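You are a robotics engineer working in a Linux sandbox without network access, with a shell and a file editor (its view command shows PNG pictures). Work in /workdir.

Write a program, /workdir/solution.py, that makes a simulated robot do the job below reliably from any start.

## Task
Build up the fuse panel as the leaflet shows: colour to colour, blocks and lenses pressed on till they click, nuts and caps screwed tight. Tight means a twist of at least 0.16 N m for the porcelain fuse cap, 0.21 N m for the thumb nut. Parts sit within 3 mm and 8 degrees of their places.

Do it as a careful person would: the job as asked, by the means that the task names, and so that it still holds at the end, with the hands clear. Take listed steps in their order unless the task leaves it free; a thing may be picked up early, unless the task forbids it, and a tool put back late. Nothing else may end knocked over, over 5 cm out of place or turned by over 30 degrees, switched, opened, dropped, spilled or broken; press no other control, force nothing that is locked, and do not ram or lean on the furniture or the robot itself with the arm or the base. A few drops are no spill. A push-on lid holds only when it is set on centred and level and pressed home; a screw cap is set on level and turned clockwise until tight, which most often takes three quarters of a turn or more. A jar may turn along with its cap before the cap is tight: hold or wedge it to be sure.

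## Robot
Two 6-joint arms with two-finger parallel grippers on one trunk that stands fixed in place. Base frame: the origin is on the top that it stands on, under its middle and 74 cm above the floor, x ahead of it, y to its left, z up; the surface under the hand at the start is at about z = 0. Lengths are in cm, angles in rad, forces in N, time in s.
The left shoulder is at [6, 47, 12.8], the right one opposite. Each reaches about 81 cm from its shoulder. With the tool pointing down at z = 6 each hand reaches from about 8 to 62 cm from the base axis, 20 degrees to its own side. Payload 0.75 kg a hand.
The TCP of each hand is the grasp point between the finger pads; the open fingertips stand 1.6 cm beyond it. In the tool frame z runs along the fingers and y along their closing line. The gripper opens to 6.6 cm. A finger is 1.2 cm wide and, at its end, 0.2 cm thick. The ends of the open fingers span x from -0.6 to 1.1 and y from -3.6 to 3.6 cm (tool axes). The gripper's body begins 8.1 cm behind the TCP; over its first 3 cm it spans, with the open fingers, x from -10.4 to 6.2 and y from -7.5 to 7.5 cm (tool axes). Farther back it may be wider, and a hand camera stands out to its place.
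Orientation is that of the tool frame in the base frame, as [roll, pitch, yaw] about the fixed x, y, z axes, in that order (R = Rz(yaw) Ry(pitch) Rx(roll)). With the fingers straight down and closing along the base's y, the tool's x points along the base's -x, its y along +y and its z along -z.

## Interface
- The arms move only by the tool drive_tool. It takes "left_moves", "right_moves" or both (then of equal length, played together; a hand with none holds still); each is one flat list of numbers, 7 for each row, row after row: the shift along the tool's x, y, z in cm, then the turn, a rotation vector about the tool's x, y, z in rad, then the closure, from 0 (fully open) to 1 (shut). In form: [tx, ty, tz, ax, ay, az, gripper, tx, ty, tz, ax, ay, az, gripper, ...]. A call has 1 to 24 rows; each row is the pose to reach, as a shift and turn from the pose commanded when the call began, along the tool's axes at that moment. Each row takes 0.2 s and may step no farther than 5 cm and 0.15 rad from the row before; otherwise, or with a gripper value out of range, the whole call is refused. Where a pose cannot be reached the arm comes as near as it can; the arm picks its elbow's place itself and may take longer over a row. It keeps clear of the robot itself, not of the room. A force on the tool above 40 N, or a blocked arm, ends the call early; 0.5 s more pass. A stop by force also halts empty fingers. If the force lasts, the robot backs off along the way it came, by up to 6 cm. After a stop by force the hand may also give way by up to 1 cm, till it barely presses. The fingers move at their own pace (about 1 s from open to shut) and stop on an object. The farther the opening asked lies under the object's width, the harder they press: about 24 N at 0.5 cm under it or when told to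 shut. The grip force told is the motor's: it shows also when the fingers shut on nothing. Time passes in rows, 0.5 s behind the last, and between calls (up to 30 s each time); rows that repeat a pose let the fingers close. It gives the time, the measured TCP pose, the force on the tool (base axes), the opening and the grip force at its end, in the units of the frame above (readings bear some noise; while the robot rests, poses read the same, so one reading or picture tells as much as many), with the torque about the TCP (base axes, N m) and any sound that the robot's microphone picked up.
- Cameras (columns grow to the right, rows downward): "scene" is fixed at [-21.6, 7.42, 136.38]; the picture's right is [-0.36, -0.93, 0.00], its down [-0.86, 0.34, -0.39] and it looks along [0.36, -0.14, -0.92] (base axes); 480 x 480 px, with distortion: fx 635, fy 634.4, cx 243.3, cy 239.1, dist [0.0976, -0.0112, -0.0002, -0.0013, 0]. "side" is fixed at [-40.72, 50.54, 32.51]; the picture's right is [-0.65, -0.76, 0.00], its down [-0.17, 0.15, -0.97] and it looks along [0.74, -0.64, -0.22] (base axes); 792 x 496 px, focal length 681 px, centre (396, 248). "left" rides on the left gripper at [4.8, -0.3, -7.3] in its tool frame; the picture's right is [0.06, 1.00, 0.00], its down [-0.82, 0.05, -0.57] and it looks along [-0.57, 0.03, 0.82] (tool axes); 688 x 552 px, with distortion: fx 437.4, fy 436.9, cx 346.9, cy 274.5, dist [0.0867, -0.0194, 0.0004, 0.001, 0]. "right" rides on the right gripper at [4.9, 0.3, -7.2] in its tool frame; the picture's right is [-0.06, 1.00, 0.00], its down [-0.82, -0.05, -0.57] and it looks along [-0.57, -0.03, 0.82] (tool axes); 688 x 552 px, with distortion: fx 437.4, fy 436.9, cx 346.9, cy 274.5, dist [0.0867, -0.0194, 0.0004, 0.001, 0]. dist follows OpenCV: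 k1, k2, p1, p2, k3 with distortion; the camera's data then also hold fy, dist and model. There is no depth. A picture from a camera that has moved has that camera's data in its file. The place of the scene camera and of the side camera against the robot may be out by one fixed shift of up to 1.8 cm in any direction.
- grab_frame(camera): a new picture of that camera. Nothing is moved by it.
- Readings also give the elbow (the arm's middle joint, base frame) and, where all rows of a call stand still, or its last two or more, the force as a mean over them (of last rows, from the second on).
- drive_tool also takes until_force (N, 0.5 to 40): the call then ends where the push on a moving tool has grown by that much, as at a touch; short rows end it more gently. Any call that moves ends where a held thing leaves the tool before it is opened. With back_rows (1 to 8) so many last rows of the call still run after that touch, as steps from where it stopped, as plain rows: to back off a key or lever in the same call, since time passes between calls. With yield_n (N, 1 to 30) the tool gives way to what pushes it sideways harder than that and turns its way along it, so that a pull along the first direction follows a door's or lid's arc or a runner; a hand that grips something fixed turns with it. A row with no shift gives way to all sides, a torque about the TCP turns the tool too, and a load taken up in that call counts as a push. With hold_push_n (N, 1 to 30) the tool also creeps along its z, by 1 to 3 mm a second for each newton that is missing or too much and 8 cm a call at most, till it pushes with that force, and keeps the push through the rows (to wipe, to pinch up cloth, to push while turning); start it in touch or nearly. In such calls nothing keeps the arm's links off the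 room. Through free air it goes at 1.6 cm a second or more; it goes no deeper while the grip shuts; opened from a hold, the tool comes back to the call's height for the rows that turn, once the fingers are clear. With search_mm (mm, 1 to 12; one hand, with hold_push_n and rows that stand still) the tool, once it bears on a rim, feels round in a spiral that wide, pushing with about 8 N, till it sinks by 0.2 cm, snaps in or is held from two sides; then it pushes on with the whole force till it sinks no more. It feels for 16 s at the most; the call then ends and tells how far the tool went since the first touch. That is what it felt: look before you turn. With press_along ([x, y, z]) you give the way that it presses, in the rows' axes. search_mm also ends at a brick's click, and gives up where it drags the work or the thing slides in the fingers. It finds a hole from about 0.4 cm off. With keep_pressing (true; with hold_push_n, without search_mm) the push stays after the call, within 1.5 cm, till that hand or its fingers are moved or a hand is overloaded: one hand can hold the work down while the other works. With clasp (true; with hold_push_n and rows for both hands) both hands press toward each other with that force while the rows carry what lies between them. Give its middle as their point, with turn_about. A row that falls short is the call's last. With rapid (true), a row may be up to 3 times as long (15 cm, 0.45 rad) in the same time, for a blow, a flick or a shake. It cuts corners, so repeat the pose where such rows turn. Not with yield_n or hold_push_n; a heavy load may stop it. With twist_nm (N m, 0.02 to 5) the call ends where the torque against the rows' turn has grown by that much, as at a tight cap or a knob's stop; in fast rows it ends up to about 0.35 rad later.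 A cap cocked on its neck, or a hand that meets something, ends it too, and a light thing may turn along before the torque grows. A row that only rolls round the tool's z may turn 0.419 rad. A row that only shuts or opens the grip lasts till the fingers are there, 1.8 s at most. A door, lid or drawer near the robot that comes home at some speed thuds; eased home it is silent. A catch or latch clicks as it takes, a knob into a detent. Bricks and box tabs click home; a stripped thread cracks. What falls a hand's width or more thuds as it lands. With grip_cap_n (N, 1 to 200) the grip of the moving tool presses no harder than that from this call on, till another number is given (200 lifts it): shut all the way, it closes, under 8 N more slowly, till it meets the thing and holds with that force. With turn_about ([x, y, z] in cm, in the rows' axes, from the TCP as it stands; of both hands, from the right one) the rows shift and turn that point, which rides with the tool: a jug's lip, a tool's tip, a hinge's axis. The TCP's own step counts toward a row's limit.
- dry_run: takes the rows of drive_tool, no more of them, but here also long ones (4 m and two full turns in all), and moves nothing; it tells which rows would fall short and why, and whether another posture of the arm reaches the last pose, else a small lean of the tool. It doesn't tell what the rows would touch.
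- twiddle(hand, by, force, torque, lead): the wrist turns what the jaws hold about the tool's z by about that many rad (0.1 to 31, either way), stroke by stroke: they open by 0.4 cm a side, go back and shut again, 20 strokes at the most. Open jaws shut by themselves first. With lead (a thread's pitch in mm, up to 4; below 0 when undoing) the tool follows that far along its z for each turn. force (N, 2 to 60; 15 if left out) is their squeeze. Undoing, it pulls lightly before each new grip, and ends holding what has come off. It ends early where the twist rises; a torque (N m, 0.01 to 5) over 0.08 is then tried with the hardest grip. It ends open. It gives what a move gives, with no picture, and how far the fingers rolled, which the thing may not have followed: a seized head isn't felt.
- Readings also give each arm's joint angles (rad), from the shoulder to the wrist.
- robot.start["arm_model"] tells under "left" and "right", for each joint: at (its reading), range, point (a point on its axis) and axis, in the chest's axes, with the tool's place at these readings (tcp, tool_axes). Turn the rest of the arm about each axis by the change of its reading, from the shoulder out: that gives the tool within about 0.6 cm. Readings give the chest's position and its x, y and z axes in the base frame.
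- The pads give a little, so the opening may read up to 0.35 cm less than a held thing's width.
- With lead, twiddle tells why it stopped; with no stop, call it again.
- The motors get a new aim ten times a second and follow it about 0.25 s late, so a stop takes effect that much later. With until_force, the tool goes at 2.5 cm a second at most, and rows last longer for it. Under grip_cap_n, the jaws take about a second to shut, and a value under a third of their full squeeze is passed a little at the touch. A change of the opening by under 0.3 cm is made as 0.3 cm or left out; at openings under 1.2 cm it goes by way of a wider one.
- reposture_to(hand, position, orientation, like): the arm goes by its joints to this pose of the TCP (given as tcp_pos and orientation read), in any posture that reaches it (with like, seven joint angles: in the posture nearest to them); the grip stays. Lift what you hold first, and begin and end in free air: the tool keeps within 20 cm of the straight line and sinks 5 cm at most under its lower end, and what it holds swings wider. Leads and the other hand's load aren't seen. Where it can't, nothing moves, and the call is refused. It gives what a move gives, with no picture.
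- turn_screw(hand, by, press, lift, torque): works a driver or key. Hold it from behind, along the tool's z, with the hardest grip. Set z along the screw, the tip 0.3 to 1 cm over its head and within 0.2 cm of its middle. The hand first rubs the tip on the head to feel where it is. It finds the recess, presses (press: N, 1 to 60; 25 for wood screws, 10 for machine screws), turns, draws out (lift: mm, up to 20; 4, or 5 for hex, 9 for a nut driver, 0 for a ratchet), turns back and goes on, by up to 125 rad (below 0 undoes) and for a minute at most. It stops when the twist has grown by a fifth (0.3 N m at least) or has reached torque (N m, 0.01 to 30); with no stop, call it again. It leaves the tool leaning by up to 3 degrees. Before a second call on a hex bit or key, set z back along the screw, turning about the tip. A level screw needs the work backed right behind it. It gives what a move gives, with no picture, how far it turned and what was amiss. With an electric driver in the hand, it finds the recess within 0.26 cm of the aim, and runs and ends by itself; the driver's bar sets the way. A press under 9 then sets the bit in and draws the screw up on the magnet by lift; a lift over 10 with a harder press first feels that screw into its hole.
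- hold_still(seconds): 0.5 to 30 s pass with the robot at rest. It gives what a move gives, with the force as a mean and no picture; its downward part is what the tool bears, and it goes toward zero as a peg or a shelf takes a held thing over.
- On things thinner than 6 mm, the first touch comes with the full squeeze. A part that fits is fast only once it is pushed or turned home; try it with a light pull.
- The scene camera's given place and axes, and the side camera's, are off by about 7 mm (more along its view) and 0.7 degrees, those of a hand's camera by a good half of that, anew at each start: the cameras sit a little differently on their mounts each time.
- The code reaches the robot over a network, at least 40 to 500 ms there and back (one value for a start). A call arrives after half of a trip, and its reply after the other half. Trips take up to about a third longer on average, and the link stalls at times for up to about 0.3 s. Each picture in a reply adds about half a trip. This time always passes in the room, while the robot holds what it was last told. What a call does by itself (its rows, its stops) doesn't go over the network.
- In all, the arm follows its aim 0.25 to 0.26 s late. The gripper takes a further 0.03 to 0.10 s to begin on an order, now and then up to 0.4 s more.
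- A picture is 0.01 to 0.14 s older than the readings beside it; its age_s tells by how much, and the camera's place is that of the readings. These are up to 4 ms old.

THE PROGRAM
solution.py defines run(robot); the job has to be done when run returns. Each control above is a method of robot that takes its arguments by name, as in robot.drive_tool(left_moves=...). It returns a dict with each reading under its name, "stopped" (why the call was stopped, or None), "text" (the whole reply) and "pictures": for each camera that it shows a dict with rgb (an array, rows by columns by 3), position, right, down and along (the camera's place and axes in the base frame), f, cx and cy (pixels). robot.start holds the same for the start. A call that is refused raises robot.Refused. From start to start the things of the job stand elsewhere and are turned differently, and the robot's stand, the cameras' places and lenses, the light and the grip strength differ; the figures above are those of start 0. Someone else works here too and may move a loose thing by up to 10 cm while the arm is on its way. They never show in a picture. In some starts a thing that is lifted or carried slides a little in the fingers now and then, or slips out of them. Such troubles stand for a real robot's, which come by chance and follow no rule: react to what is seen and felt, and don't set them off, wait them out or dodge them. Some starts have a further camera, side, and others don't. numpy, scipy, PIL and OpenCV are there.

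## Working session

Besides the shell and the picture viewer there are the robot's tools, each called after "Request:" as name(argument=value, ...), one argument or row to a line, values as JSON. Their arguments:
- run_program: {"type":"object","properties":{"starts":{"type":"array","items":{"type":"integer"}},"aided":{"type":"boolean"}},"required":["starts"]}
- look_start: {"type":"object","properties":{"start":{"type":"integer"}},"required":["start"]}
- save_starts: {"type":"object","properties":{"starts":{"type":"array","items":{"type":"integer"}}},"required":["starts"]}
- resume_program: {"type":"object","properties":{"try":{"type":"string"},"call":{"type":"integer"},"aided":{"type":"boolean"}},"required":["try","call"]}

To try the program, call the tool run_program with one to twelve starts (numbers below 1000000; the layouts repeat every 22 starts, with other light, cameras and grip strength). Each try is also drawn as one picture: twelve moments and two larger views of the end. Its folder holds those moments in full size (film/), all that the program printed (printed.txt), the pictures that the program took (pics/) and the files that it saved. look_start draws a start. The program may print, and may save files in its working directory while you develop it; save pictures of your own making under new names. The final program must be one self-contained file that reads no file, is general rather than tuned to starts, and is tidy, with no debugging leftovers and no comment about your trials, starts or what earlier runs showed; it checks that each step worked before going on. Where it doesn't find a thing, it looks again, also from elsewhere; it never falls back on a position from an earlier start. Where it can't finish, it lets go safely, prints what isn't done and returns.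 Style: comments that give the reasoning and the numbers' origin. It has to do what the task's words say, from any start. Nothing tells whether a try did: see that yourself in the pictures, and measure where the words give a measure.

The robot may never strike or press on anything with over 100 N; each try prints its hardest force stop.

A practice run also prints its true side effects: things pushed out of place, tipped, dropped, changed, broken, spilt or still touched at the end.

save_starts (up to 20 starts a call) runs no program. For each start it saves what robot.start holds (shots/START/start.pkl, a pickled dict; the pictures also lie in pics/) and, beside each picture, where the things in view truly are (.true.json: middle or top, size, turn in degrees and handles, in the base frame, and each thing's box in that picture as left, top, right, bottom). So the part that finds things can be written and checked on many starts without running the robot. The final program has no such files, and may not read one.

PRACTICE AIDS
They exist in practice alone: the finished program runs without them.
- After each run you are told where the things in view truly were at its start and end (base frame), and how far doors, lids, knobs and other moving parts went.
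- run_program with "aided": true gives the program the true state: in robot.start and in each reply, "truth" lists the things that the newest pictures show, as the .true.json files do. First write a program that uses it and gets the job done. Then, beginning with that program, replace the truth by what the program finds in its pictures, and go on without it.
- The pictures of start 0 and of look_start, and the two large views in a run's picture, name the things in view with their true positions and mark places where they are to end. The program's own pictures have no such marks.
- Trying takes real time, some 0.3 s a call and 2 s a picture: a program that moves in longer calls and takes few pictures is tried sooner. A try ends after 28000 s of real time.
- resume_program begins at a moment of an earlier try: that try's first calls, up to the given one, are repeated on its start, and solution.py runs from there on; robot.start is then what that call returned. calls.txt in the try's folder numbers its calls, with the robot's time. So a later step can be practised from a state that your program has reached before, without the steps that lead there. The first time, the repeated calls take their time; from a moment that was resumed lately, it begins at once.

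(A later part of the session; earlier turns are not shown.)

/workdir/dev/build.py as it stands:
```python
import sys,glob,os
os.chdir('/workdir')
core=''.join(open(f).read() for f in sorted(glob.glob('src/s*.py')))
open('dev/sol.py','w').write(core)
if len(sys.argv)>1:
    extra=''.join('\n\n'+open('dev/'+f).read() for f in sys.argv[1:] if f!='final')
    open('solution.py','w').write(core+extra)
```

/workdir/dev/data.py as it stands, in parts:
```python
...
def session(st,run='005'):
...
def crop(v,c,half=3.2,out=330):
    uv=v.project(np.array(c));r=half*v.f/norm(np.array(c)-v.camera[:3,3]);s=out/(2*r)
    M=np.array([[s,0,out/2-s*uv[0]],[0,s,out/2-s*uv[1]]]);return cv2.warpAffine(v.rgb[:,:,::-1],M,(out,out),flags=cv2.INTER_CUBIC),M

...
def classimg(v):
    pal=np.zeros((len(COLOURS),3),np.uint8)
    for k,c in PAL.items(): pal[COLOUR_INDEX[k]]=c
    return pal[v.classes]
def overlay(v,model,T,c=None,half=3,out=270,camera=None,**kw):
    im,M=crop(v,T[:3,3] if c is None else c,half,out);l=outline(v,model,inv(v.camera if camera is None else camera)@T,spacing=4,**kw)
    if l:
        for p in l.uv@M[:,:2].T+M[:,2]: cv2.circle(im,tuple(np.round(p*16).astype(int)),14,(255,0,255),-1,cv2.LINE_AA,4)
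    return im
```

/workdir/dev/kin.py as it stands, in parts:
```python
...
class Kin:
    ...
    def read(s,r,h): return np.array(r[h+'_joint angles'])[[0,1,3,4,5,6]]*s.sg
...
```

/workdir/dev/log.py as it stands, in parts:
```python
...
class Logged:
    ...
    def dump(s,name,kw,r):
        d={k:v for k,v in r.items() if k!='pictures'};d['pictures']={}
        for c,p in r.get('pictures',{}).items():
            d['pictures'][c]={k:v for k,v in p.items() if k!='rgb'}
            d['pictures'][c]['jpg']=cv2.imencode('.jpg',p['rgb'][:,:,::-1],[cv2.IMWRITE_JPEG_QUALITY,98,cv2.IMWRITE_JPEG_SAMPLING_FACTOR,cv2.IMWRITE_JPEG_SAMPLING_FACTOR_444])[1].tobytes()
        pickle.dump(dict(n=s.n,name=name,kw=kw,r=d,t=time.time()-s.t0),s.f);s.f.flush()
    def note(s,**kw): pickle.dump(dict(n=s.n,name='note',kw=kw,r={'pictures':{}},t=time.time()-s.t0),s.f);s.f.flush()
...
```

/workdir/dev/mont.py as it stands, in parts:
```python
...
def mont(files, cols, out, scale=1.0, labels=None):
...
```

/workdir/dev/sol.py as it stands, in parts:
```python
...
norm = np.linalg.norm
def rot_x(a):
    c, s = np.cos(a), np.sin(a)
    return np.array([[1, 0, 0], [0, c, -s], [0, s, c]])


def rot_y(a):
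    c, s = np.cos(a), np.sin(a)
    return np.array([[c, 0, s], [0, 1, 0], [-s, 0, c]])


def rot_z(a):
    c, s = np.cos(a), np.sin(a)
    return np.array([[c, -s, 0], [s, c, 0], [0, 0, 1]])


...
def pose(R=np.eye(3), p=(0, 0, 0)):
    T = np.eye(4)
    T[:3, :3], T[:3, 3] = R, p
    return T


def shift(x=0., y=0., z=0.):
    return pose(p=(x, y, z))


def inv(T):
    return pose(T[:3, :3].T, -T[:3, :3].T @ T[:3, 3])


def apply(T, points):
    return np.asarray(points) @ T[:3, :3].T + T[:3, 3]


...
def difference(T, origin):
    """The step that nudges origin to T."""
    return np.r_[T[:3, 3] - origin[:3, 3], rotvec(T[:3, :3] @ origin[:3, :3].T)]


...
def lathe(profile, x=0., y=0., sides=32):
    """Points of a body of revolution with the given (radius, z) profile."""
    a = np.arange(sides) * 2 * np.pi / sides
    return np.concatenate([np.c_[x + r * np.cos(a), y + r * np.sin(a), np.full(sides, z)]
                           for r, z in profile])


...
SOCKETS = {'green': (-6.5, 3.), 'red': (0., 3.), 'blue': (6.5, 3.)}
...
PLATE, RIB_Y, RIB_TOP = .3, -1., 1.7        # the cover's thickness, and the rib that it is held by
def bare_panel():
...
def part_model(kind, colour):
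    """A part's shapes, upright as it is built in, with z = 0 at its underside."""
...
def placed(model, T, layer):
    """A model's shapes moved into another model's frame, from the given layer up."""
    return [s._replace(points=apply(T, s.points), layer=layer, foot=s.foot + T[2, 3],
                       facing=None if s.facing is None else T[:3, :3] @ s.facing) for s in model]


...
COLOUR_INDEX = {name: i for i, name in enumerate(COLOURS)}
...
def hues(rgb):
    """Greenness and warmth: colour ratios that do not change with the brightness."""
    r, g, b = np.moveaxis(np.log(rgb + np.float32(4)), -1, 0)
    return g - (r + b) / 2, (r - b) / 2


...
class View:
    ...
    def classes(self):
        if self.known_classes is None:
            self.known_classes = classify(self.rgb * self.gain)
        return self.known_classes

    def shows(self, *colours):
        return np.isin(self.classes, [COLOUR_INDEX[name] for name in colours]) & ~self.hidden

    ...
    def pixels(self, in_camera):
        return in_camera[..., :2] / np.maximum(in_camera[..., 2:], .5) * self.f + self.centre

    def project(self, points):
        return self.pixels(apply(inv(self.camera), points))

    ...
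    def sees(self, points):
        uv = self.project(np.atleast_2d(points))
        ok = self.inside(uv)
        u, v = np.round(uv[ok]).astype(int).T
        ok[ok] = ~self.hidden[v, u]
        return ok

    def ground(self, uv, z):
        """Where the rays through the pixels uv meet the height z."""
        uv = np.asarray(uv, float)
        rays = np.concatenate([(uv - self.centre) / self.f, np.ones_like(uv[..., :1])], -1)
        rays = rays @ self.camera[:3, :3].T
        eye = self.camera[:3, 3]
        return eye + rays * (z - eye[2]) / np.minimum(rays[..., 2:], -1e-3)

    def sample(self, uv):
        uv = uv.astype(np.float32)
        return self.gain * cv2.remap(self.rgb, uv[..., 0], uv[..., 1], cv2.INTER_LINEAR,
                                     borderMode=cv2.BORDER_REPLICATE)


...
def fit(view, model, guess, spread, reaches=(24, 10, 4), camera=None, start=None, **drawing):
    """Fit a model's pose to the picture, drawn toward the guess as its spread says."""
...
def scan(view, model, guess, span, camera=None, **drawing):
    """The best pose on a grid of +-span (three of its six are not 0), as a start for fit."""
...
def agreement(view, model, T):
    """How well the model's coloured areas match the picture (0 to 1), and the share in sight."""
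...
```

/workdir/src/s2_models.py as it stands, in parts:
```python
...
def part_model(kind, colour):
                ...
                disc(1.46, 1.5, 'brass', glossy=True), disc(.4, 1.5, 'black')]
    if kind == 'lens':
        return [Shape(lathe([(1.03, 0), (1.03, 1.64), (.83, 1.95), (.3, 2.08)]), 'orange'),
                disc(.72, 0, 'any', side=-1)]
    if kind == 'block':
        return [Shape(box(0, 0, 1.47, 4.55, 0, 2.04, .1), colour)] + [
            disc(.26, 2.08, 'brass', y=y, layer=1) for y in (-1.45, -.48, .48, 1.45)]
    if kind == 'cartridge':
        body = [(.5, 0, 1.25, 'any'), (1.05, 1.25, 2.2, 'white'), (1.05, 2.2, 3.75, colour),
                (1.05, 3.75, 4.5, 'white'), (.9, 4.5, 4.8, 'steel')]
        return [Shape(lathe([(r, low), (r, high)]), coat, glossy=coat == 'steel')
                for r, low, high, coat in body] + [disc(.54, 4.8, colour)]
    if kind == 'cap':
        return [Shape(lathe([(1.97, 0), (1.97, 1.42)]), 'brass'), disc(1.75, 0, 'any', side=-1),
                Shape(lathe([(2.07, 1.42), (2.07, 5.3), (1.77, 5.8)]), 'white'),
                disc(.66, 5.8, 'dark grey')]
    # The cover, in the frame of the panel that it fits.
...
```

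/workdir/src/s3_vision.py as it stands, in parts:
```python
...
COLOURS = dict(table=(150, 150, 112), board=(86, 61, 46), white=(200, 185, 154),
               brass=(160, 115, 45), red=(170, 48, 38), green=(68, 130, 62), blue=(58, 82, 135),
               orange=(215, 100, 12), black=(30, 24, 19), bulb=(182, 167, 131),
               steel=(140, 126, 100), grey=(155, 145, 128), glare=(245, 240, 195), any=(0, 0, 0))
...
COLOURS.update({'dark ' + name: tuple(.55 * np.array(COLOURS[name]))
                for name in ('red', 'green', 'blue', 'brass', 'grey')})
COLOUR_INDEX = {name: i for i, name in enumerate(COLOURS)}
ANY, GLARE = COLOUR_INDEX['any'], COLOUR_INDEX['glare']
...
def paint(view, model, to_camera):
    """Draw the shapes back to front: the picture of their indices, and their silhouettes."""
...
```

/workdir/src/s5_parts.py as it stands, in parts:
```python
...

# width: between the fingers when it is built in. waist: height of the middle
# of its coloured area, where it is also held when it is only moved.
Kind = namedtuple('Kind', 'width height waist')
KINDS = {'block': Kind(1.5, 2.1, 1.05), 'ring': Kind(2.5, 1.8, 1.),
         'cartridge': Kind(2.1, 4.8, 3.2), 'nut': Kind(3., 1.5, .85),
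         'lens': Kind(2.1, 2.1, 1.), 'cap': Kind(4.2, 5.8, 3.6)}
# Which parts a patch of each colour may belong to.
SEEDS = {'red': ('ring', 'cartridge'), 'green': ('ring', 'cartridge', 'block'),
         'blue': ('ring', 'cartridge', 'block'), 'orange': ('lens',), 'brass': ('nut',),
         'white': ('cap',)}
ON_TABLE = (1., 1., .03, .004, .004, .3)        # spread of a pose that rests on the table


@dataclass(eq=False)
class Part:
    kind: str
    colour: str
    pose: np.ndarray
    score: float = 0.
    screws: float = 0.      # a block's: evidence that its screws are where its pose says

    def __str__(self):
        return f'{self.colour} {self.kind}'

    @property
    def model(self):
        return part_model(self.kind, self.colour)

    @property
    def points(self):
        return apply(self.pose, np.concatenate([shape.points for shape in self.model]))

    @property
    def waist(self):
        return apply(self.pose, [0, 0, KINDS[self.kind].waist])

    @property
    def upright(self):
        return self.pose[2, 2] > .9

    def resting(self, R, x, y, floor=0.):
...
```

View /workdir/v/m1.png

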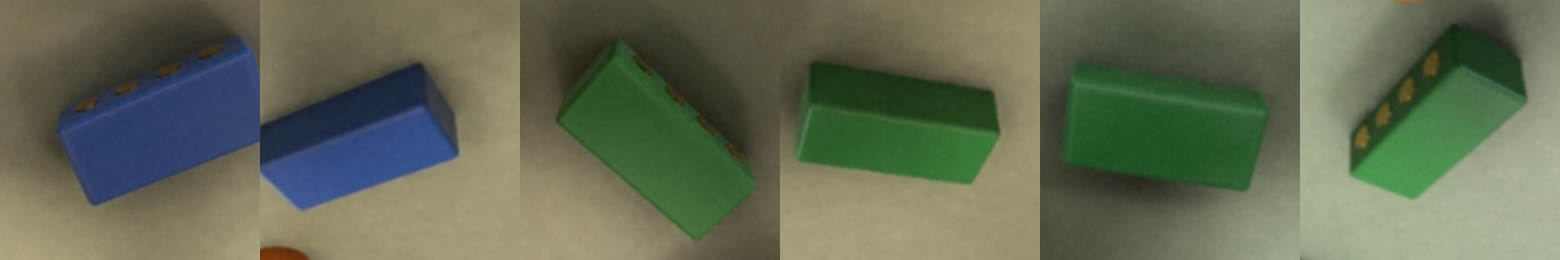

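View /workdir/v/m2.png

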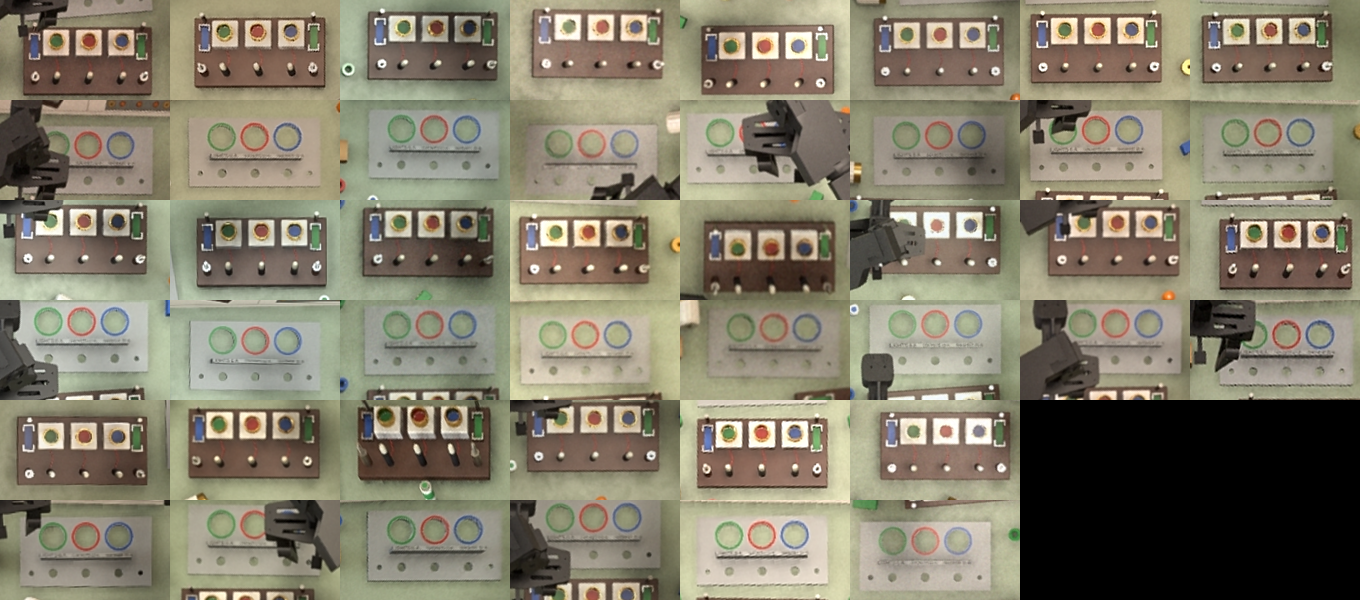

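```bash
cd /workdir && python3 - <<'EOF'
import re
p='src/s5_parts.py';s=open(p).read()
s=s[:s.index("# width: between")]+'''# width: between the fingers when it is built in. waist: height of the middle
# of its coloured area, where it is also held when it is only moved.
Kind = namedtuple('Kind', 'width height waist')
KINDS = {'block': Kind(1.47, 2.04, 1.02), 'ring': Kind(2.5, 1.78, 1.),
         'cartridge': Kind(2.1, 4.8, 3.2), 'nut': Kind(2.92, 1.5, .85),
         'lens': Kind(2.06, 2.08, 1.), 'cap': Kind(4.14, 5.8, 3.6), 'cover': Kind(.8, RIB_TOP, 0.)}
# Which parts a patch of each colour may belong to. Caps come first, since
# their brass collars would pass for nuts.
SEEDS = {'white': ('cap',), 'red': ('ring', 'cartridge'), 'green': ('ring', 'cartridge', 'block'),
         'blue': ('ring', 'cartridge', 'block'), 'orange': ('lens',), 'brass': ('nut',)}
ON_TABLE = (1., 1., .03, .004, .004, .3)        # spread of a pose that rests on the table
ROUGHLY = (3., 3., 3., .1, .1, .1)              # the same, seen by an arm not yet calibrated


@dataclass(eq=False)
class Part:
    kind: str
    colour: str
    pose: np.ndarray
    score: float = 0.       # how well it matched its best picture: 0.8 and more when sure
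    distance: float = 30.   # from where that was taken
    screws: float = 0.      # a block's: evidence that its screws are where its pose says

    def __str__(self):
        return f'{self.colour} {self.kind}'

    @property
    def model(self):
        return part_model(self.kind, self.colour)

    @property
    def points(self):
        return apply(self.pose, np.concatenate([shape.points for shape in self.model]))

    @property
    def waist(self):
        return apply(self.pose, [0, 0, KINDS[self.kind].waist])

    @property
    def upright(self):
        return self.pose[2, 2] > .9

    @property
    def trust(self):
        """Ranks rival readings of one thing. From afar a squat part may seem to lie on its side."""
        unlikely = not self.upright and self.kind in ('ring', 'nut', 'lens')
        return self.score - self.distance * (.01 + .004 * unlikely)

    def resting(self, R, x, y):
        """This part turned to R and lying on the table, with its waist above (x, y)."""
        part = replace(self, pose=pose(R))
        part.pose[:3, 3] = [x, y, 0] - np.r_[part.waist[:2], part.points[:, 2].min()]
        return part


def rests(kind):
    """The ways that a part can lie on a table, as lists of rotations 30 degrees apart."""
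    def headings(R, count):
        return [rot_z(k * np.pi / 6) @ R for k in range(count)]

    if kind == 'block':     # which face bears the screws is settled afterwards
        return [headings(np.eye(3), 6), headings(rot_y(np.pi / 2), 12),
                headings(rot_x(np.pi / 2), 12)]
    ways = [[np.eye(3)], headings(rot_y(np.pi / 2), 12)]
    return ways + [[rot_x(np.pi)]] if kind in ('cap', 'lens') else ways


def screw_evidence(view, block):
    """Above 0 if the view shows that the block's screws are where its pose says, else below."""
    evidence = 0.
    for side in (1, -1):
        spots = apply(block.pose, [[0, y, 1.02 + side * 1.05] for y in (-1.45, -.48, .48, 1.45)])
        sight = view.camera[:3, 3] - spots.mean(0)
        facing = side * block.pose[:3, 2] @ sight / norm(sight)
        uv = view.project(spots[view.sees(spots)])
        if facing < .2 or len(uv) < 2:
            continue
        around = np.mgrid[-2:3, -2:3].reshape(2, -1).T * 20 / norm(sight)
        green, warm = hues(view.sample(uv[:, None] + around))
        brass = ((warm - green > .05) & (warm > .2)).any(1).mean()
        evidence += side * (2 * brass - 1) * min(facing * 60 / norm(sight), 2)
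    return evidence


def with_screws(block, evidence):
    """The block, turned over if that is what the evidence says."""
    over = shift(z=KINDS['block'].height) @ pose(rot_y(np.pi)) if evidence < 0 else np.eye(4)
    return replace(block, pose=block.pose @ over, screws=abs(evidence))


def measure(view, part, reaches=(10, 4)):
    """The part with its pose on the table refined and scored in this view."""
    window = view.window(part.waist, KINDS[part.kind].height / 2 + 2.6)
    found = fit(window, part.model, part.pose, ON_TABLE, reaches, spacing=4)
    part = replace(part, pose=found.pose, distance=norm(part.waist - view.camera[:3, 3]))
    if part.kind == 'block':
        part = with_screws(part, screw_evidence(window, part))
    match, in_sight = agreement(window, part.model, part.pose)
    return replace(part, score=np.sqrt(match * min(found.quality / .7, 1)) * min(in_sight + .3, 1))


def identify(view, colour, middle):
    """The part and pose that best explain the patch of colour round the pixel middle."""
    place = view.ground(middle, 1.5)
    view = view.window(place, 6)
    middle = view.project(place)
    options = []
    for kind in SEEDS[colour]:
        for way in rests(kind):
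            tries = []
            for R in way:
                part = Part(kind, colour, np.eye(4)).resting(R, 0, 0)
                part = part.resting(R, *view.ground(middle, part.waist[2])[:2])
                tries.append((agreement(view, part.model, part.pose)[0], part))
            options.append(max(tries, key=lambda entry: entry[0]))
    options.sort(key=lambda entry: -entry[0])
    measured = [measure(view, part, (16, 8, 4)) for match, part in options[:3]
                if match > max(.25, .7 * options[0][0])]
    return max(measured, key=lambda part: part.trust, default=None)


def patches(view, colour, smallest=.4, largest=40.):
    """The patches of a colour whose area (cm2) is in range: their middle pixels, largest first."""
    mask = view.shows(*((colour, 'glare') if colour == 'brass' else (colour,))).astype(np.uint8)
    mask = cv2.morphologyEx(mask, cv2.MORPH_OPEN, np.ones((3, 3), np.uint8))
    count, labels, stats, middles = cv2.connectedComponentsWithStats(mask)
    found = []
    for i in 1 + np.argsort(-stats[1:, cv2.CC_STAT_AREA]):
        scale = norm(view.ground(middles[i], 1.5) - view.camera[:3, 3]) / view.f
        if smallest < stats[i, cv2.CC_STAT_AREA] * scale ** 2 < largest and scale * view.f < 62:
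            found.append(middles[i])
    return found


def on_open_table(view, middle):
    """Whether the table shows round this pixel, as it does not round a printed or fixed thing."""
    circle = lathe([(2.6, 0), (3.4, 0)], *view.ground(middle, 1.)[:2], sides=16)
    u, v = np.round(view.project(circle[view.sees(circle)])).astype(int).T
    return len(u) > 8 and (view.classes[v, u] == COLOUR_INDEX['table']).mean() > .3


def silhouette(view, points):
    """The pixels that the hull of these points covers."""
    mask = np.zeros(view.size[::-1], np.uint8)
    seen = apply(inv(view.camera), points)
    if seen[:, 2].max() > 1:
        hull = cv2.convexHull(np.round(view.pixels(seen)).astype(np.int32))
        cv2.fillConvexPoly(mask, hull, 1)
    return mask > 0


def vanished(view, part):
    """Whether the view shows bare table where the part was."""
    if view.sees(part.points[::5]).mean() < .5:
        return False
    window = view.window(part.waist, 15 if part.kind == 'cover' else 5)
    place = silhouette(window, part.points) & ~window.hidden
    return place.sum() > 50 and window.shows('table')[place].mean() > .7


def find_plate(view, model, height, spread):
    """Fit the panel or the cover, starting from any two of its three coloured marks."""
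    marks = {colour: [view.ground(middle, height) for middle in patches(view, colour, .5, 12)]
             for colour in SOCKETS}
    guesses = []
    for first, second in combinations(SOCKETS, 2):
        a, b = np.array([[*SOCKETS[colour], height] for colour in (first, second)])
        for p, q in product(marks[first], marks[second]):
            if abs(norm(q - p) / norm(b - a) - 1) < .2:
                R = rot_z(np.arctan2(*(q - p)[1::-1]) - np.arctan2(*(b - a)[1::-1]))
                guess = pose(R, (p + q) / 2 - R @ (a + b) / 2)
                if all(norm(difference(guess, other) * [1, 1, 1, 9, 9, 9]) > 1.5
                       for other in guesses):
                    guesses.append(guess)
    span = np.array([1.5, 1.5, 0, 0, 0, .12])
    fits = [fit(view, model, guess, spread, start=scan(view, model, guess, span))
            for guess in guesses]
    return max((found for found in fits if found.quality > .6 and found.count > 100),
               key=lambda found: found.quality * found.count, default=None)
'''
open(p,'w').write(s)

open('src/s6_scene.py','w').write('''

# ------------------------------------------------------------------- scene
# What stands on the table is kept as a list of known things, and as a map of
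# the places where the table was seen and where something else was.

CELL, CORNER, GRID = .25, np.array([-20., -75.]), (380, 560)
GRID_X, GRID_Y = np.mgrid[:GRID[0], :GRID[1]].astype(np.float32) * CELL + CORNER[:, None, None]
CLUTTER = 7.        # assumed height of anything unknown that is not the leaflet
SHOULDERS = {'left': np.array([6., 47., 12.8]), 'right': np.array([6., -47., 12.8])}


def cells(points):
    index = np.clip((points[..., :2] - CORNER) / CELL + .5, 0, np.array(GRID) - 1).astype(int)
    return index[..., 0], index[..., 1]


def round_kernel(radius):
    return cv2.getStructuringElement(cv2.MORPH_ELLIPSE, (2 * round(radius / CELL) + 1,) * 2)


def morph(mask, operation, radius):
    return cv2.morphologyEx(mask.astype(np.uint8), operation, round_kernel(radius)) > 0


def robot_hulls():
    """The trunk's foot, its mast, which leans backward, and the arms' bases and shoulders."""
    hulls = [lathe([(5.5, 9.)]), np.r_[lathe([(2.8, 60.)]), lathe([(2.8, 60.)], -12)]]
    for x, y, _ in SHOULDERS.values():
        hulls += [lathe([(8., 9.)], x, y), lathe([(5., 16.)], x, y)]
    return hulls


class Scene:
    def __init__(self):
        self.panel = None
        self.built = []         # parts in place, with poses in the panel's frame
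        self.loose = []
        # How many views showed each cell as table, as a known thing, as paper, as anything else.
        self.votes = np.zeros((4, *GRID), np.int16)

    def panel_model(self):
        model = bare_panel()
        for part in self.built:
            model += placed(part.model, part.pose, 4)
        return model

    def hulls(self, without=None):
        """The convex pieces of all known things, as points in the base frame."""
        things = [(part.model, part.pose) for part in self.loose if part is not without]
        things += [] if self.panel is None else [(self.panel_model(), self.panel)]
        return [apply(T, shape.points) for model, T in things for shape in model]

    def covered(self, view, least_score):
        """The pixels that the panel and the well-matched parts account for."""
        mask = np.zeros(view.size[::-1], bool)
        for part in self.loose:
            if part.score > least_score or part.kind == 'cover':
                mask |= silhouette(view, part.points)
        if self.panel is not None:
            points = np.concatenate([shape.points for shape in self.panel_model()])
            mask |= silhouette(view, apply(self.panel, points))
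        return mask

    def add(self, part):
        """Take a part into the list, unless a better reading of the same thing is there."""
        reach = KINDS[part.kind].height / 2
        rivals = [other for other in self.loose if other.kind != 'cover'
                  and norm((other.waist - part.waist)[:2])
                  < max(1.9, reach, KINDS[other.kind].height / 2)]
        best = max([part] + rivals, key=lambda rival: rival.trust)
        if best.kind == 'block':
            best = with_screws(best, sum(rival.screws * (rival.pose[:3, 2] @ best.pose[:3, 2])
                                         for rival in [part] + rivals))
        self.loose = [other for other in self.loose if other not in rivals] + [best]

    def look_for_cover(self, view):
        found = find_plate(view, part_model('cover', 'grey'), PLATE, ON_TABLE)
        if found is not None:
            cover = Part('cover', 'grey', found.pose, found.quality,
                         norm(found.pose[:3, 3] - view.camera[:3, 3]))
            covers = [part for part in self.loose if part.kind == 'cover']
            self.loose = [part for part in self.loose if part not in covers]
            self.loose.append(max([cover] + covers, key=lambda part: part.trust))

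    def look_for_parts(self, view):
        self.loose = [part for part in self.loose if not vanished(view, part)]
        for colour in SEEDS:
            # A block is read again and again, since few views show its screws.
            covered = self.covered(view, .75)
            for block in self.loose:
                if block.kind == 'block' and block.screws < 2:
                    covered &= ~silhouette(view, block.points)
            for middle in patches(view, colour, 3. if colour == 'white' else .4):
                if not covered[int(middle[1]), int(middle[0])] and on_open_table(view, middle):
                    part = identify(view, colour, middle)
                    if part is not None and part.score > .45:
                        self.add(part)

    def chart(self, view):
        """Enter what the view shows on the table into the map."""
        known = cv2.dilate(self.covered(view, .6).astype(np.uint8), np.ones((15, 15), np.uint8))
        table = cv2.erode(view.shows('table').astype(np.uint8), np.ones((3, 3), np.uint8))
        kinds = np.select([view.hidden, table > 0, known > 0, view.shows('white')], [0, 1, 2, 3], 4)
        seen = apply(inv(view.camera), np.stack([GRID_X, GRID_Y, 0 * GRID_X], -1))
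        uv = view.pixels(seen).astype(np.float32)
        kinds = cv2.remap(kinds.astype(np.uint8), uv[..., 0], uv[..., 1], cv2.INTER_NEAREST)
        kinds[(seen[..., 2] < 5) | (norm(seen, axis=2) > 62)] = 0
        self.votes += kinds == np.arange(1, 5)[:, None, None]

    def observe(self, view):
        self.look_for_parts(view)
        self.chart(view)

    def unknown_heights(self):
        table, known, paper, other = self.votes
        unseen = self.votes.sum(0) == 0
        free = morph(table > 0, cv2.MORPH_OPEN, .5) | (known > paper + other)
        doubt = morph(~free, cv2.MORPH_OPEN, .5)
        # The leaflet stands at the far side, 26 cm high, and leans back by about 20 degrees.
        leaflet = doubt & (GRID_X > 42) & ((paper > other) | unseen & (GRID_X > 45))
        leaflet = morph(morph(leaflet, cv2.MORPH_CLOSE, 3), cv2.MORPH_OPEN, 2.5) & doubt
        slope = np.minimum(np.cumsum(leaflet, axis=0) * CELL * 3, 27)
        return np.maximum(slope, CLUTTER * doubt).astype(np.float32)

    def known_heights(self, without=None):
        heights = np.zeros(GRID, np.float32)
        for points in sorted(self.hulls(without) + robot_hulls(), key=lambda p: p[:, 2].max()):
            corners = np.round((points[:, 1::-1] - CORNER[::-1]) / CELL * 16).astype(np.int32)
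            cv2.fillConvexPoly(heights, cv2.convexHull(corners), points[:, 2].max(), shift=4)
        return heights
''')
EOF
cat > dev/d1.py <<'EOF'
from data import *
import sys,pickle
def mapimg(S,truth=None):
    u,k=S.unknown_heights(),S.known_heights()
    im=np.zeros((*GRID,3),np.uint8);im[...,1]=np.clip(k*40+60*(k>0),0,255);im[...,2]=np.clip(u*9,0,255);im[...,0]=(S.votes.sum(0)==0)*120
    for t in truth or []: i,j=cells(np.array(t['centre']));im[i-1:i+1,j-1:j+1]=255
    return im[::-1,::-1].copy()
if __name__=='__main__':
  ims=[];lab=[];maps=[]
  for st in map(int,sys.argv[1:]):
    A,V,P,T=session(st);t0=time.time();S=Scene();V=[v for v in V if v.note.get('kind') in('survey','calib')]
    F=[find_plate(v,bare_panel(),2.5,ROUGHLY) for v in V];t1=time.time()
    print('start',st,'panel found:',''.join('.' if f is None else 'x' if norm(difference(f.pose,P)[:2])<1 else '!' for f in F),'t %.1f'%(t1-t0))
    S.panel=P
    for v in V: S.look_for_cover(v)
    t2=time.time()
    for v in V: S.look_for_parts(v)
    t3=time.time()
    for v in V: S.chart(v)
    print('  times cover %.1f parts %.1f chart %.1f'%(t2-t1,t3-t2,time.time()-t3));used=set();out=[]
    for t in T:
        if t['name']=='fuse panel': continue
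        c=np.array(t['centre']);ds=[p for p in S.loose if norm(apply(p.pose,[0,0,KINDS[p.kind].height/2])[:2]-c[:2])<2.2];used|=set(map(id,ds))
        ok=lambda p:p.kind in t['name'] and p.upright==(t['tilt']<45)
        out.append(t['name'].split()[-1]+':'+' '.join(('%.2f'%p.score+('(s%.1f)'%p.screws if p.kind=='block' else '') if ok(p) else '[%s %s %.2f tilt %s]'%(p.kind,'up' if p.upright else 'ly',p.score,t['tilt'])) for p in ds))
    print('  ',*out)
    print('   extra',*['%s %s %.2f;'%(p,p.waist[:2].round(),p.score) for p in S.loose if id(p) not in used])
    maps.append(mapimg(S,T));pickle.dump((S,{h:(a.offset,a.flex,a.mount) for h,a in A.items()}),open(f'/tmp/scene{st}.pkl','wb'))
  mont(maps,3,'../v/m1.png')
EOF
cd dev; python3 build.py; python3 d1.py 0 1 3 9 11 16
```

```text
start 0 panel found: ..x..x...xxxxxxxxxxxxx.x..x...xxxxxxxxxxxx t 10.3
  times cover 4.6 parts 7.3 chart 0.9
   plate:0.90 ring:0.76 cartridge:[ring ly 0.46 tilt 0] ring:0.82 cartridge: ring:0.86 cartridge:0.75 block:0.98(s2.3) block:0.98(s2.1) nut:0.96 nut:0.96 lens:0.86 lens:0.89 lens:0.85 cap:0.76
   extra white cap [55. 19.] 0.91; brass nut [9. 6.] 0.72; white cap [7. 8.] 0.95; white cap [56.  5.] 0.59; brass nut [55. 15.] 0.46;
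start 1 panel found: ..x...xx..xxxxxxxxxxxx.....xx.xxx.xxxxxxxx t 6.3
  times cover 3.6 parts 7.5 chart 0.9
   plate:0.87 ring:0.87 cartridge:[ring up 0.46 tilt 0] ring:0.76 cartridge:0.78 ring:0.93 cartridge:[cartridge ly 0.48 tilt 0] block:0.96(s2.4) block:0.99(s1.5) nut:0.90 nut:0.99 lens:0.54 lens:0.72 lens:0.82 cap:0.81
   extra brass nut [26. -2.] 0.72; white cap [23. -2.] 0.81; white cap [29. 10.] 0.83; brass nut [33. 19.] 0.89;
start 3 panel found: ..x..xxx..xxxxxxxxxxxx....xxx.xxxxxxxxxxxx t 9.3
  times cover 4.9 parts 7.4 chart 0.9
   plate:0.90 ring:0.87 cartridge:0.77 ring:0.83 cartridge:0.75 ring:0.85 cartridge:0.79 block:0.97(s2.8) block:0.96(s2.2) nut:0.95 nut:0.97 lens:0.83 lens:0.84 lens:0.80 cap:0.83
   extra white cap [26. 19.] 0.94; white cap [16. 28.] 0.93;
start 9 panel found: ..x...xx..xxxxxxxxxxxx.....x..xxx.xxxxxxxx t 8.9
  times cover 3.8 parts 10.1 chart 0.8
   plate:0.88 ring:0.89 cartridge:0.72 ring:0.82 cartridge: ring:0.93 cartridge:0.74 block:0.97(s2.4) block:0.98(s2.6) nut:0.96 nut:0.83 lens:0.81 lens:0.74 lens:0.80 cap:0.82
   extra white cap [26. -6.] 0.76; white cap [29. 13.] 0.86; blue ring [38. 30.] 0.60; brass nut [32. 37.] 0.58; red ring [32. 27.] 0.51; green ring [33. 22.] 0.72;
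start 11 panel found: ..x.xx...xxxxxxxxxxxxx.x..x...xxxx.xxxxxxx t 9.4
  times cover 5.2 parts 5.9 chart 0.7
   plate:0.90 ring:0.91 cartridge:0.85 ring:0.71 cartridge:0.77 ring:0.89 cartridge:0.87 block:0.95(s2.0) block:0.98(s2.5) nut:0.97 nut:0.96 lens:0.82 lens:0.79 lens:0.84 cap:0.91
   extra white cap [12. -1.] 0.91; white cap [15. 22.] 0.85; brass nut [32. 48.] 0.56; white cap [2. 1.] 0.50; brass nut [42.  5.] 0.51;
start 16 panel found: ..x..xxx..xxxxxxxxxxxx.....xx.xxxxxxxxxxxx t 8.9
  times cover 4.3 parts 8.2 chart 1.0
   plate:0.90 ring:0.89 cartridge:0.81 ring:0.78 cartridge: ring:0.89 cartridge: block:0.98(s2.6) block:[ring ly 0.69 tilt 90] 0.99(s2.2) nut:0.86 nut:0.96 lens:0.87 lens: lens:0.87 cap:0.90 lens: lens:0.87
   extra brass nut [24.  2.] 0.69; white cap [28.  0.] 0.95; white cap [48. 22.] 0.90; orange lens [33. 48.] 0.73; white cap [2. 2.] 0.45; white cap [ 14. -46.] 0.57;
```

View /workdir/v/m1.png

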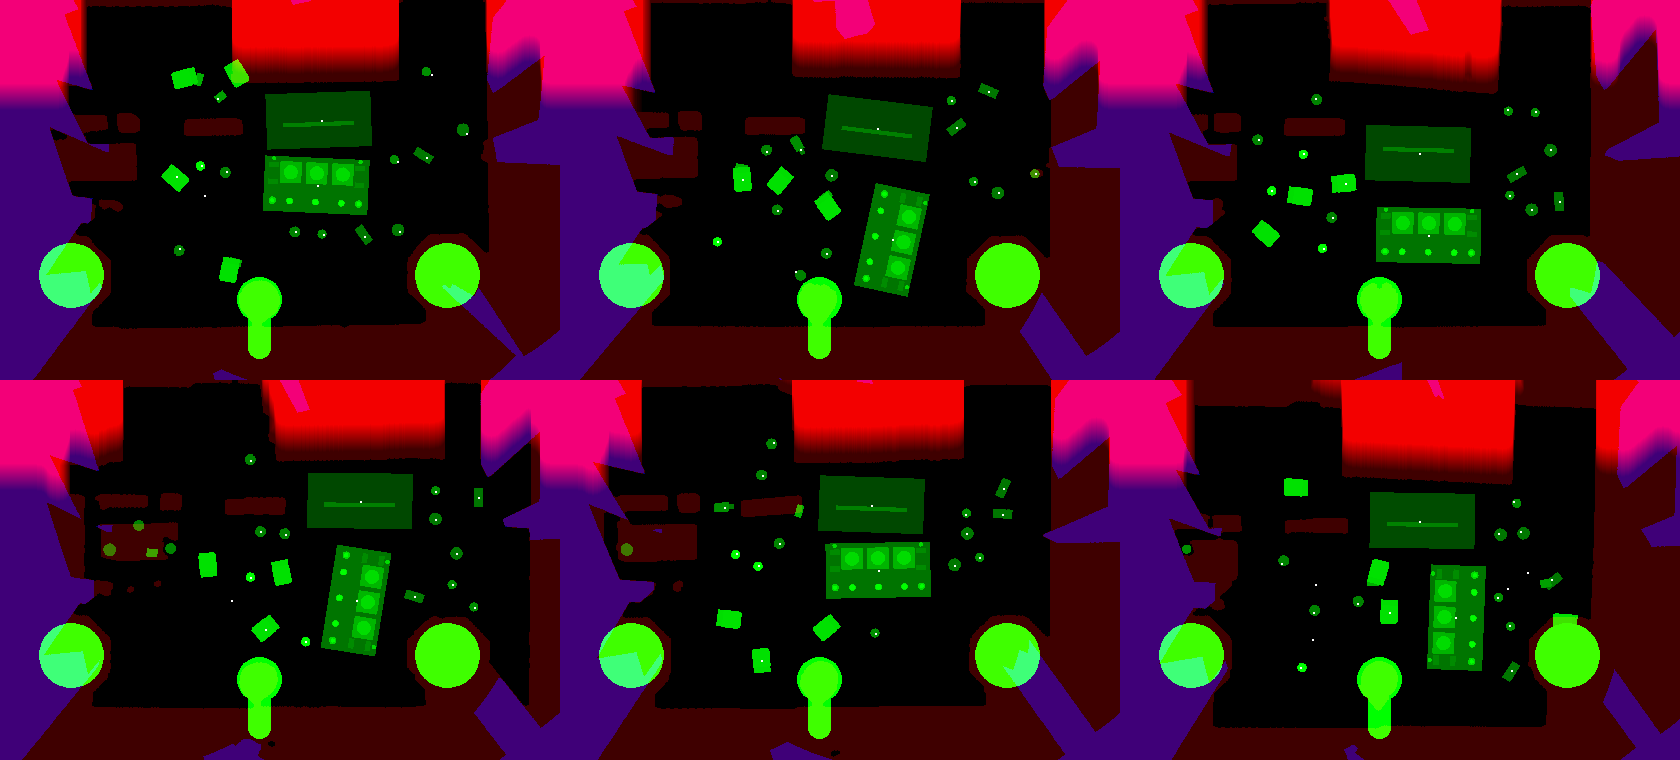

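```bash
cd /workdir/dev; cat > d2.py <<'EOF'
from data import *
ims=[];lab=[]
for st in (0,9,16):
    A,V,P,T=session(st)
    for t in [t for t in T if 'cartridge' in t['name']][:3]:
        n=0;col=t['name'].split()[0]
        for v in V:
            c=np.array(t['centre'])
            if v.note.get('kind') in('survey','close') and v.sees(c)[0] and norm(c-v.camera[:3,3])<42 and v.arm.hand=='left' and n<(2 if v.note['kind']=='survey' else 3):
                p=measure(v,Part('cartridge',col,shift(*c[:2])),(16,8,4));n+=1
                ims.append(overlay(v,p.model,p.pose,c,3.6,200));lab.append('%.2f %.1f %.2f'%(p.score,norm(p.pose[:2,3]-c[:2]),agreement(v,p.model,p.pose)[0]))
                w=copy(v);w.rgb=classimg(v)[:,:,::-1];ims.append(crop(w,c,3.6,200)[0]);lab.append('')
mont(ims[:48],8,'../v/m1.png',labels=lab)
EOF
python3 d2.py
```

```text
(no output)
```

View /workdir/v/m1.png

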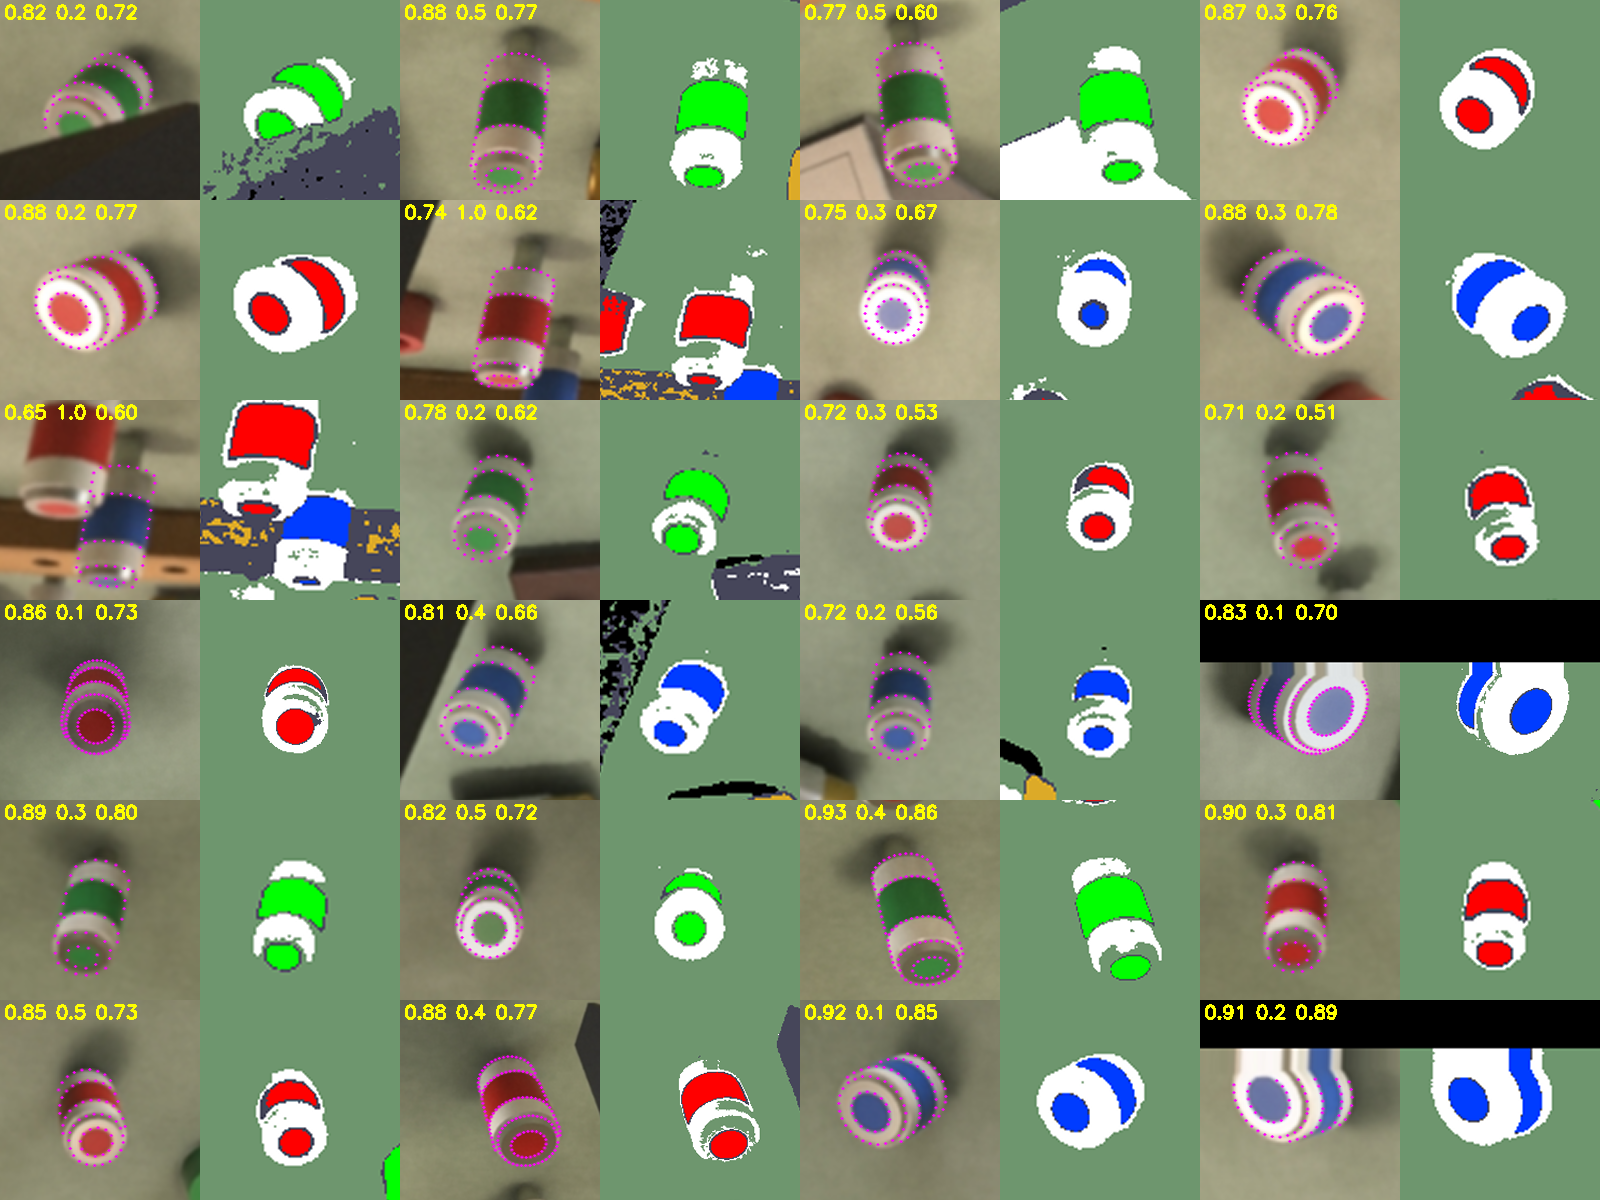

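```bash
cd /workdir && python3 - <<'EOF'
p='src/s5_parts.py';s=open(p).read()
a=s.index("def identify(");b=s.index("def patches(")
s=s[:a]+'''def lined_up(view, part, middle):
    """The part shifted so that one of its own patches of colour lies round the pixel middle."""
    labels = paint(view, part.model, inv(view.camera) @ part.pose)[0]
    coloured = np.array([shape.colour.endswith(part.colour) for shape in part.model] + [False])
    stats, middles = cv2.connectedComponentsWithStats(coloured[labels].astype(np.uint8))[2:]
    height = part.waist[2]
    return [replace(part, pose=shift(*view.ground(middle, height) - view.ground(own, height))
                    @ part.pose)
            for own, area in zip(middles[1:], stats[1:, cv2.CC_STAT_AREA]) if area > 12]


def identify(view, colour, middle):
    """The part and pose that best explain the patch of colour round the pixel middle."""
    def match(part):
        return agreement(view, part.model, part.pose)[0]

    place = view.ground(middle, 1.5)
    view = view.window(place, 6)
    middle = view.project(place)
    options = []
    for kind in SEEDS[colour]:
        for way in rests(kind):
            tries = [Part(kind, colour, np.eye(4)).resting(R, 0, 0) for R in way]
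            under = view.ground(middle, tries[0].waist[2])
            best = max((replace(part, pose=shift(*under[:2]) @ part.pose) for part in tries),
                       key=match)
            options.append(max([best] + lined_up(view, best, middle), key=match))
    options = sorted(((match(part), part) for part in options), key=lambda entry: -entry[0])
    measured = [measure(view, part, (16, 8, 4)) for share, part in options[:3]
                if share > max(.25, .7 * options[0][0])]
    return max(measured, key=lambda part: part.trust, default=None)


'''+s[b:]
s=s.replace("== COLOUR_INDEX['table']).mean() > .3","== COLOUR_INDEX['table']).mean() > .4")
s=s.replace('''    if view.sees(part.points[::5]).mean() < .5:
        return False''','''    if view.sees(part.points[::5]).mean() < .5 or norm(part.waist - view.camera[:3, 3]) > 45:
        return False''').replace("[place].mean() > .7","[place].mean() > .8")
s=s.replace('''        return self.score - self.distance * (.01 + .004 * unlikely)''','''        return self.score - self.distance * (.01 + .004 * unlikely) + .15 * (self.kind == 'cap')''')
s=s.replace('''        """Ranks rival readings of one thing. From afar a squat part may seem to lie on its side."""''','''        """Ranks rival readings of one thing.

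        From afar a squat part may seem to lie on its side, and a cap explains
        more of a picture than the nut that its collar resembles.
        """''')
s=s.replace('''    @property
    def upright(self):''','''    @property
    def footprint(self):
        return cv2.convexHull(self.points[:, :2].astype(np.float32))

    @property
    def upright(self):''')
open(p,'w').write(s)
p='src/s6_scene.py';s=open(p).read()
a=s.index("        reach = KINDS[part.kind].height / 2");b=s.index("        best = max([part] + rivals")
s=s[:a]+'''        rivals = [other for other in self.loose if other.kind != 'cover'
                  and cv2.intersectConvexConvex(part.footprint, other.footprint)[0] > .2]
'''+s[b:]
open(p,'w').write(s)
p='src/s2_models.py';s=open(p).read()
s=s.replace("(1.05, 1.25, 2.2, 'white')","(1.05, 1.25, 2.2, 'dark white')")
open(p,'w').write(s)
p='src/s3_vision.py';s=open(p).read()
s=s.replace("""                for name in ('red', 'green', 'blue', 'brass', 'grey')})""","""                for name in ('red', 'green', 'blue', 'brass', 'grey')})
COLOURS['dark white'] = (160, 147, 120)""")
open(p,'w').write(s)
p='dev/d1.py';s=open(p).read()
s=s.replace("for v in V: S.look_for_parts(v)","for v in V+V: S.look_for_parts(v)")
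open(p,'w').write(s)
EOF
cd dev; python3 build.py; (python3 d1.py 6 12 > /tmp/o2 &) ; python3 d1.py 0 1 3 9 11 16; cat /tmp/o2
```

```text
start 0 panel found: ..x..x...xxxxxxxxxxxxx.x..x...xxxxxxxxxxxx t 10.4
  times cover 4.6 parts 8.3 chart 1.1
   plate:0.90 ring:0.76 cartridge:0.88 ring:0.82 cartridge:0.77 ring:0.86 cartridge:0.88 block:0.98(s2.3) block:0.98(s2.1) nut:0.96 nut:0.96 lens:0.86 lens:0.89 lens:0.85 cap:0.76
   extra white cap [56. 19.] 0.92; white cap [7. 8.] 0.96;
start 1 panel found: ..x...xx..xxxxxxxxxxxx.....xx.xxx.xxxxxxxx t 5.6
  times cover 3.3 parts 9.7 chart 1.0
   plate:0.87 ring:0.87 cartridge:0.77 ring:0.76 cartridge:0.76 ring:0.93 cartridge:0.84 block:0.96(s2.4) block:0.99(s2.4) nut:0.47 0.90 nut:0.99 lens:0.63 0.54 lens:0.72 lens:0.82 cap:0.81
   extra white cap [23. -2.] 0.81; white cap [29. 10.] 0.83; white cap [69. 46.] 0.48;
start 3 panel found: ..x..xxx..xxxxxxxxxxxx....xxx.xxxxxxxxxxxx t 9.0
  times cover 5.3 parts 9.8 chart 1.1
   plate:0.90 ring:0.87 cartridge:0.79 ring:0.83 cartridge:0.85 ring:0.85 cartridge:0.77 block:0.97(s2.8) block:0.96(s2.2) nut:0.95 nut:0.97 lens:0.83 lens:0.84 lens:0.80 cap:0.83
   extra white cap [26. 19.] 0.94; white cap [16. 28.] 0.93;
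start 9 panel found: ..x...xx..xxxxxxxxxxxx.....x..xxx.xxxxxxxx t 8.3
  times cover 3.6 parts 10.8 chart 0.8
   plate:0.88 ring:0.89 cartridge:0.82 ring:0.82 cartridge:0.78 ring:0.93 cartridge:0.78 block:0.97(s2.4) block:0.98(s2.6) nut:0.96 nut:0.83 lens:0.81 lens:0.74 lens:0.80 cap:0.82
   extra white cap [26. -6.] 0.76; white cap [29. 13.] 0.86; red ring [32. 27.] 0.51; green ring [32. 22.] 0.60;
start 11 panel found: ..x.xx...xxxxxxxxxxxxx.x..x...xxxx.xxxxxxx t 8.6
  times cover 4.3 parts 9.6 chart 0.9
   plate:0.90 ring:0.91 cartridge:0.80 ring:0.71 cartridge:0.78 ring:0.89 cartridge:0.89 block:0.95(s2.0) block:0.98(s2.5) nut:0.97 nut:0.96 lens:0.82 lens:0.79 lens:0.84 cap:0.91
   extra white cap [12. -1.] 0.91; white cap [15. 22.] 0.85; white cap [2. 1.] 0.50; brass nut [42.  5.] 0.51;
start 16 panel found: ..x..xxx..xxxxxxxxxxxx.....xx.xxxxxxxxxxxx t 8.3
  times cover 4.3 parts 9.7 chart 0.8
   plate:0.90 ring:0.89 cartridge:0.82 ring:0.78 cartridge:0.90 ring:0.89 cartridge:0.87 block:0.98(s2.6) block:0.99(s2.4) nut:0.86 nut:0.96 lens:0.87 lens: lens:0.87 cap:0.88 lens: lens:0.87
   extra white cap [28.  0.] 0.95; white cap [ 50. -31.] 0.49; white cap [47. 22.] 0.96; white cap [2. 2.] 0.45;
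start 6 panel found: ..x..x.xxxxxxxxxxxxxxxx..xxx.xxxxxxxxxxxx t 10.1
  times cover 5.4 parts 12.5 chart 0.8
   plate:0.89 ring:0.90 cartridge:0.85 ring:0.82 cartridge:0.87 ring:0.78 cartridge:0.91 block:0.96(s2.2) block:0.99(s2.2) nut:0.96 nut:0.95 lens:0.85 lens:0.89 lens:0.86 cap:0.97
   extra white cap [5. 9.] 0.91; white cap [26. 31.] 0.95; white cap [ 50. -14.] 0.59; white cap [ 51. -29.] 0.52; brass nut [37.  9.] 0.66;
start 12 panel found: ..x..xxx..xxxxxxxxxxxx.....x..xxxxxx.xxxxx t 6.5
  times cover 3.5 parts 9.3 chart 0.9
   plate:0.90 ring:0.89 cartridge:0.89 ring:0.83 cartridge:0.76 ring:0.94 cartridge:0.87 block:0.97(s2.5) block:1.00(s2.2) nut:0.96 nut:0.98 lens:0.85 lens:0.84 lens:0.87 cap:0.87
   extra white cap [20. -5.] 0.88; white cap [11. 13.] 0.94; white cap [68. 45.] 0.54; white cap [68.  4.] 0.48;
```

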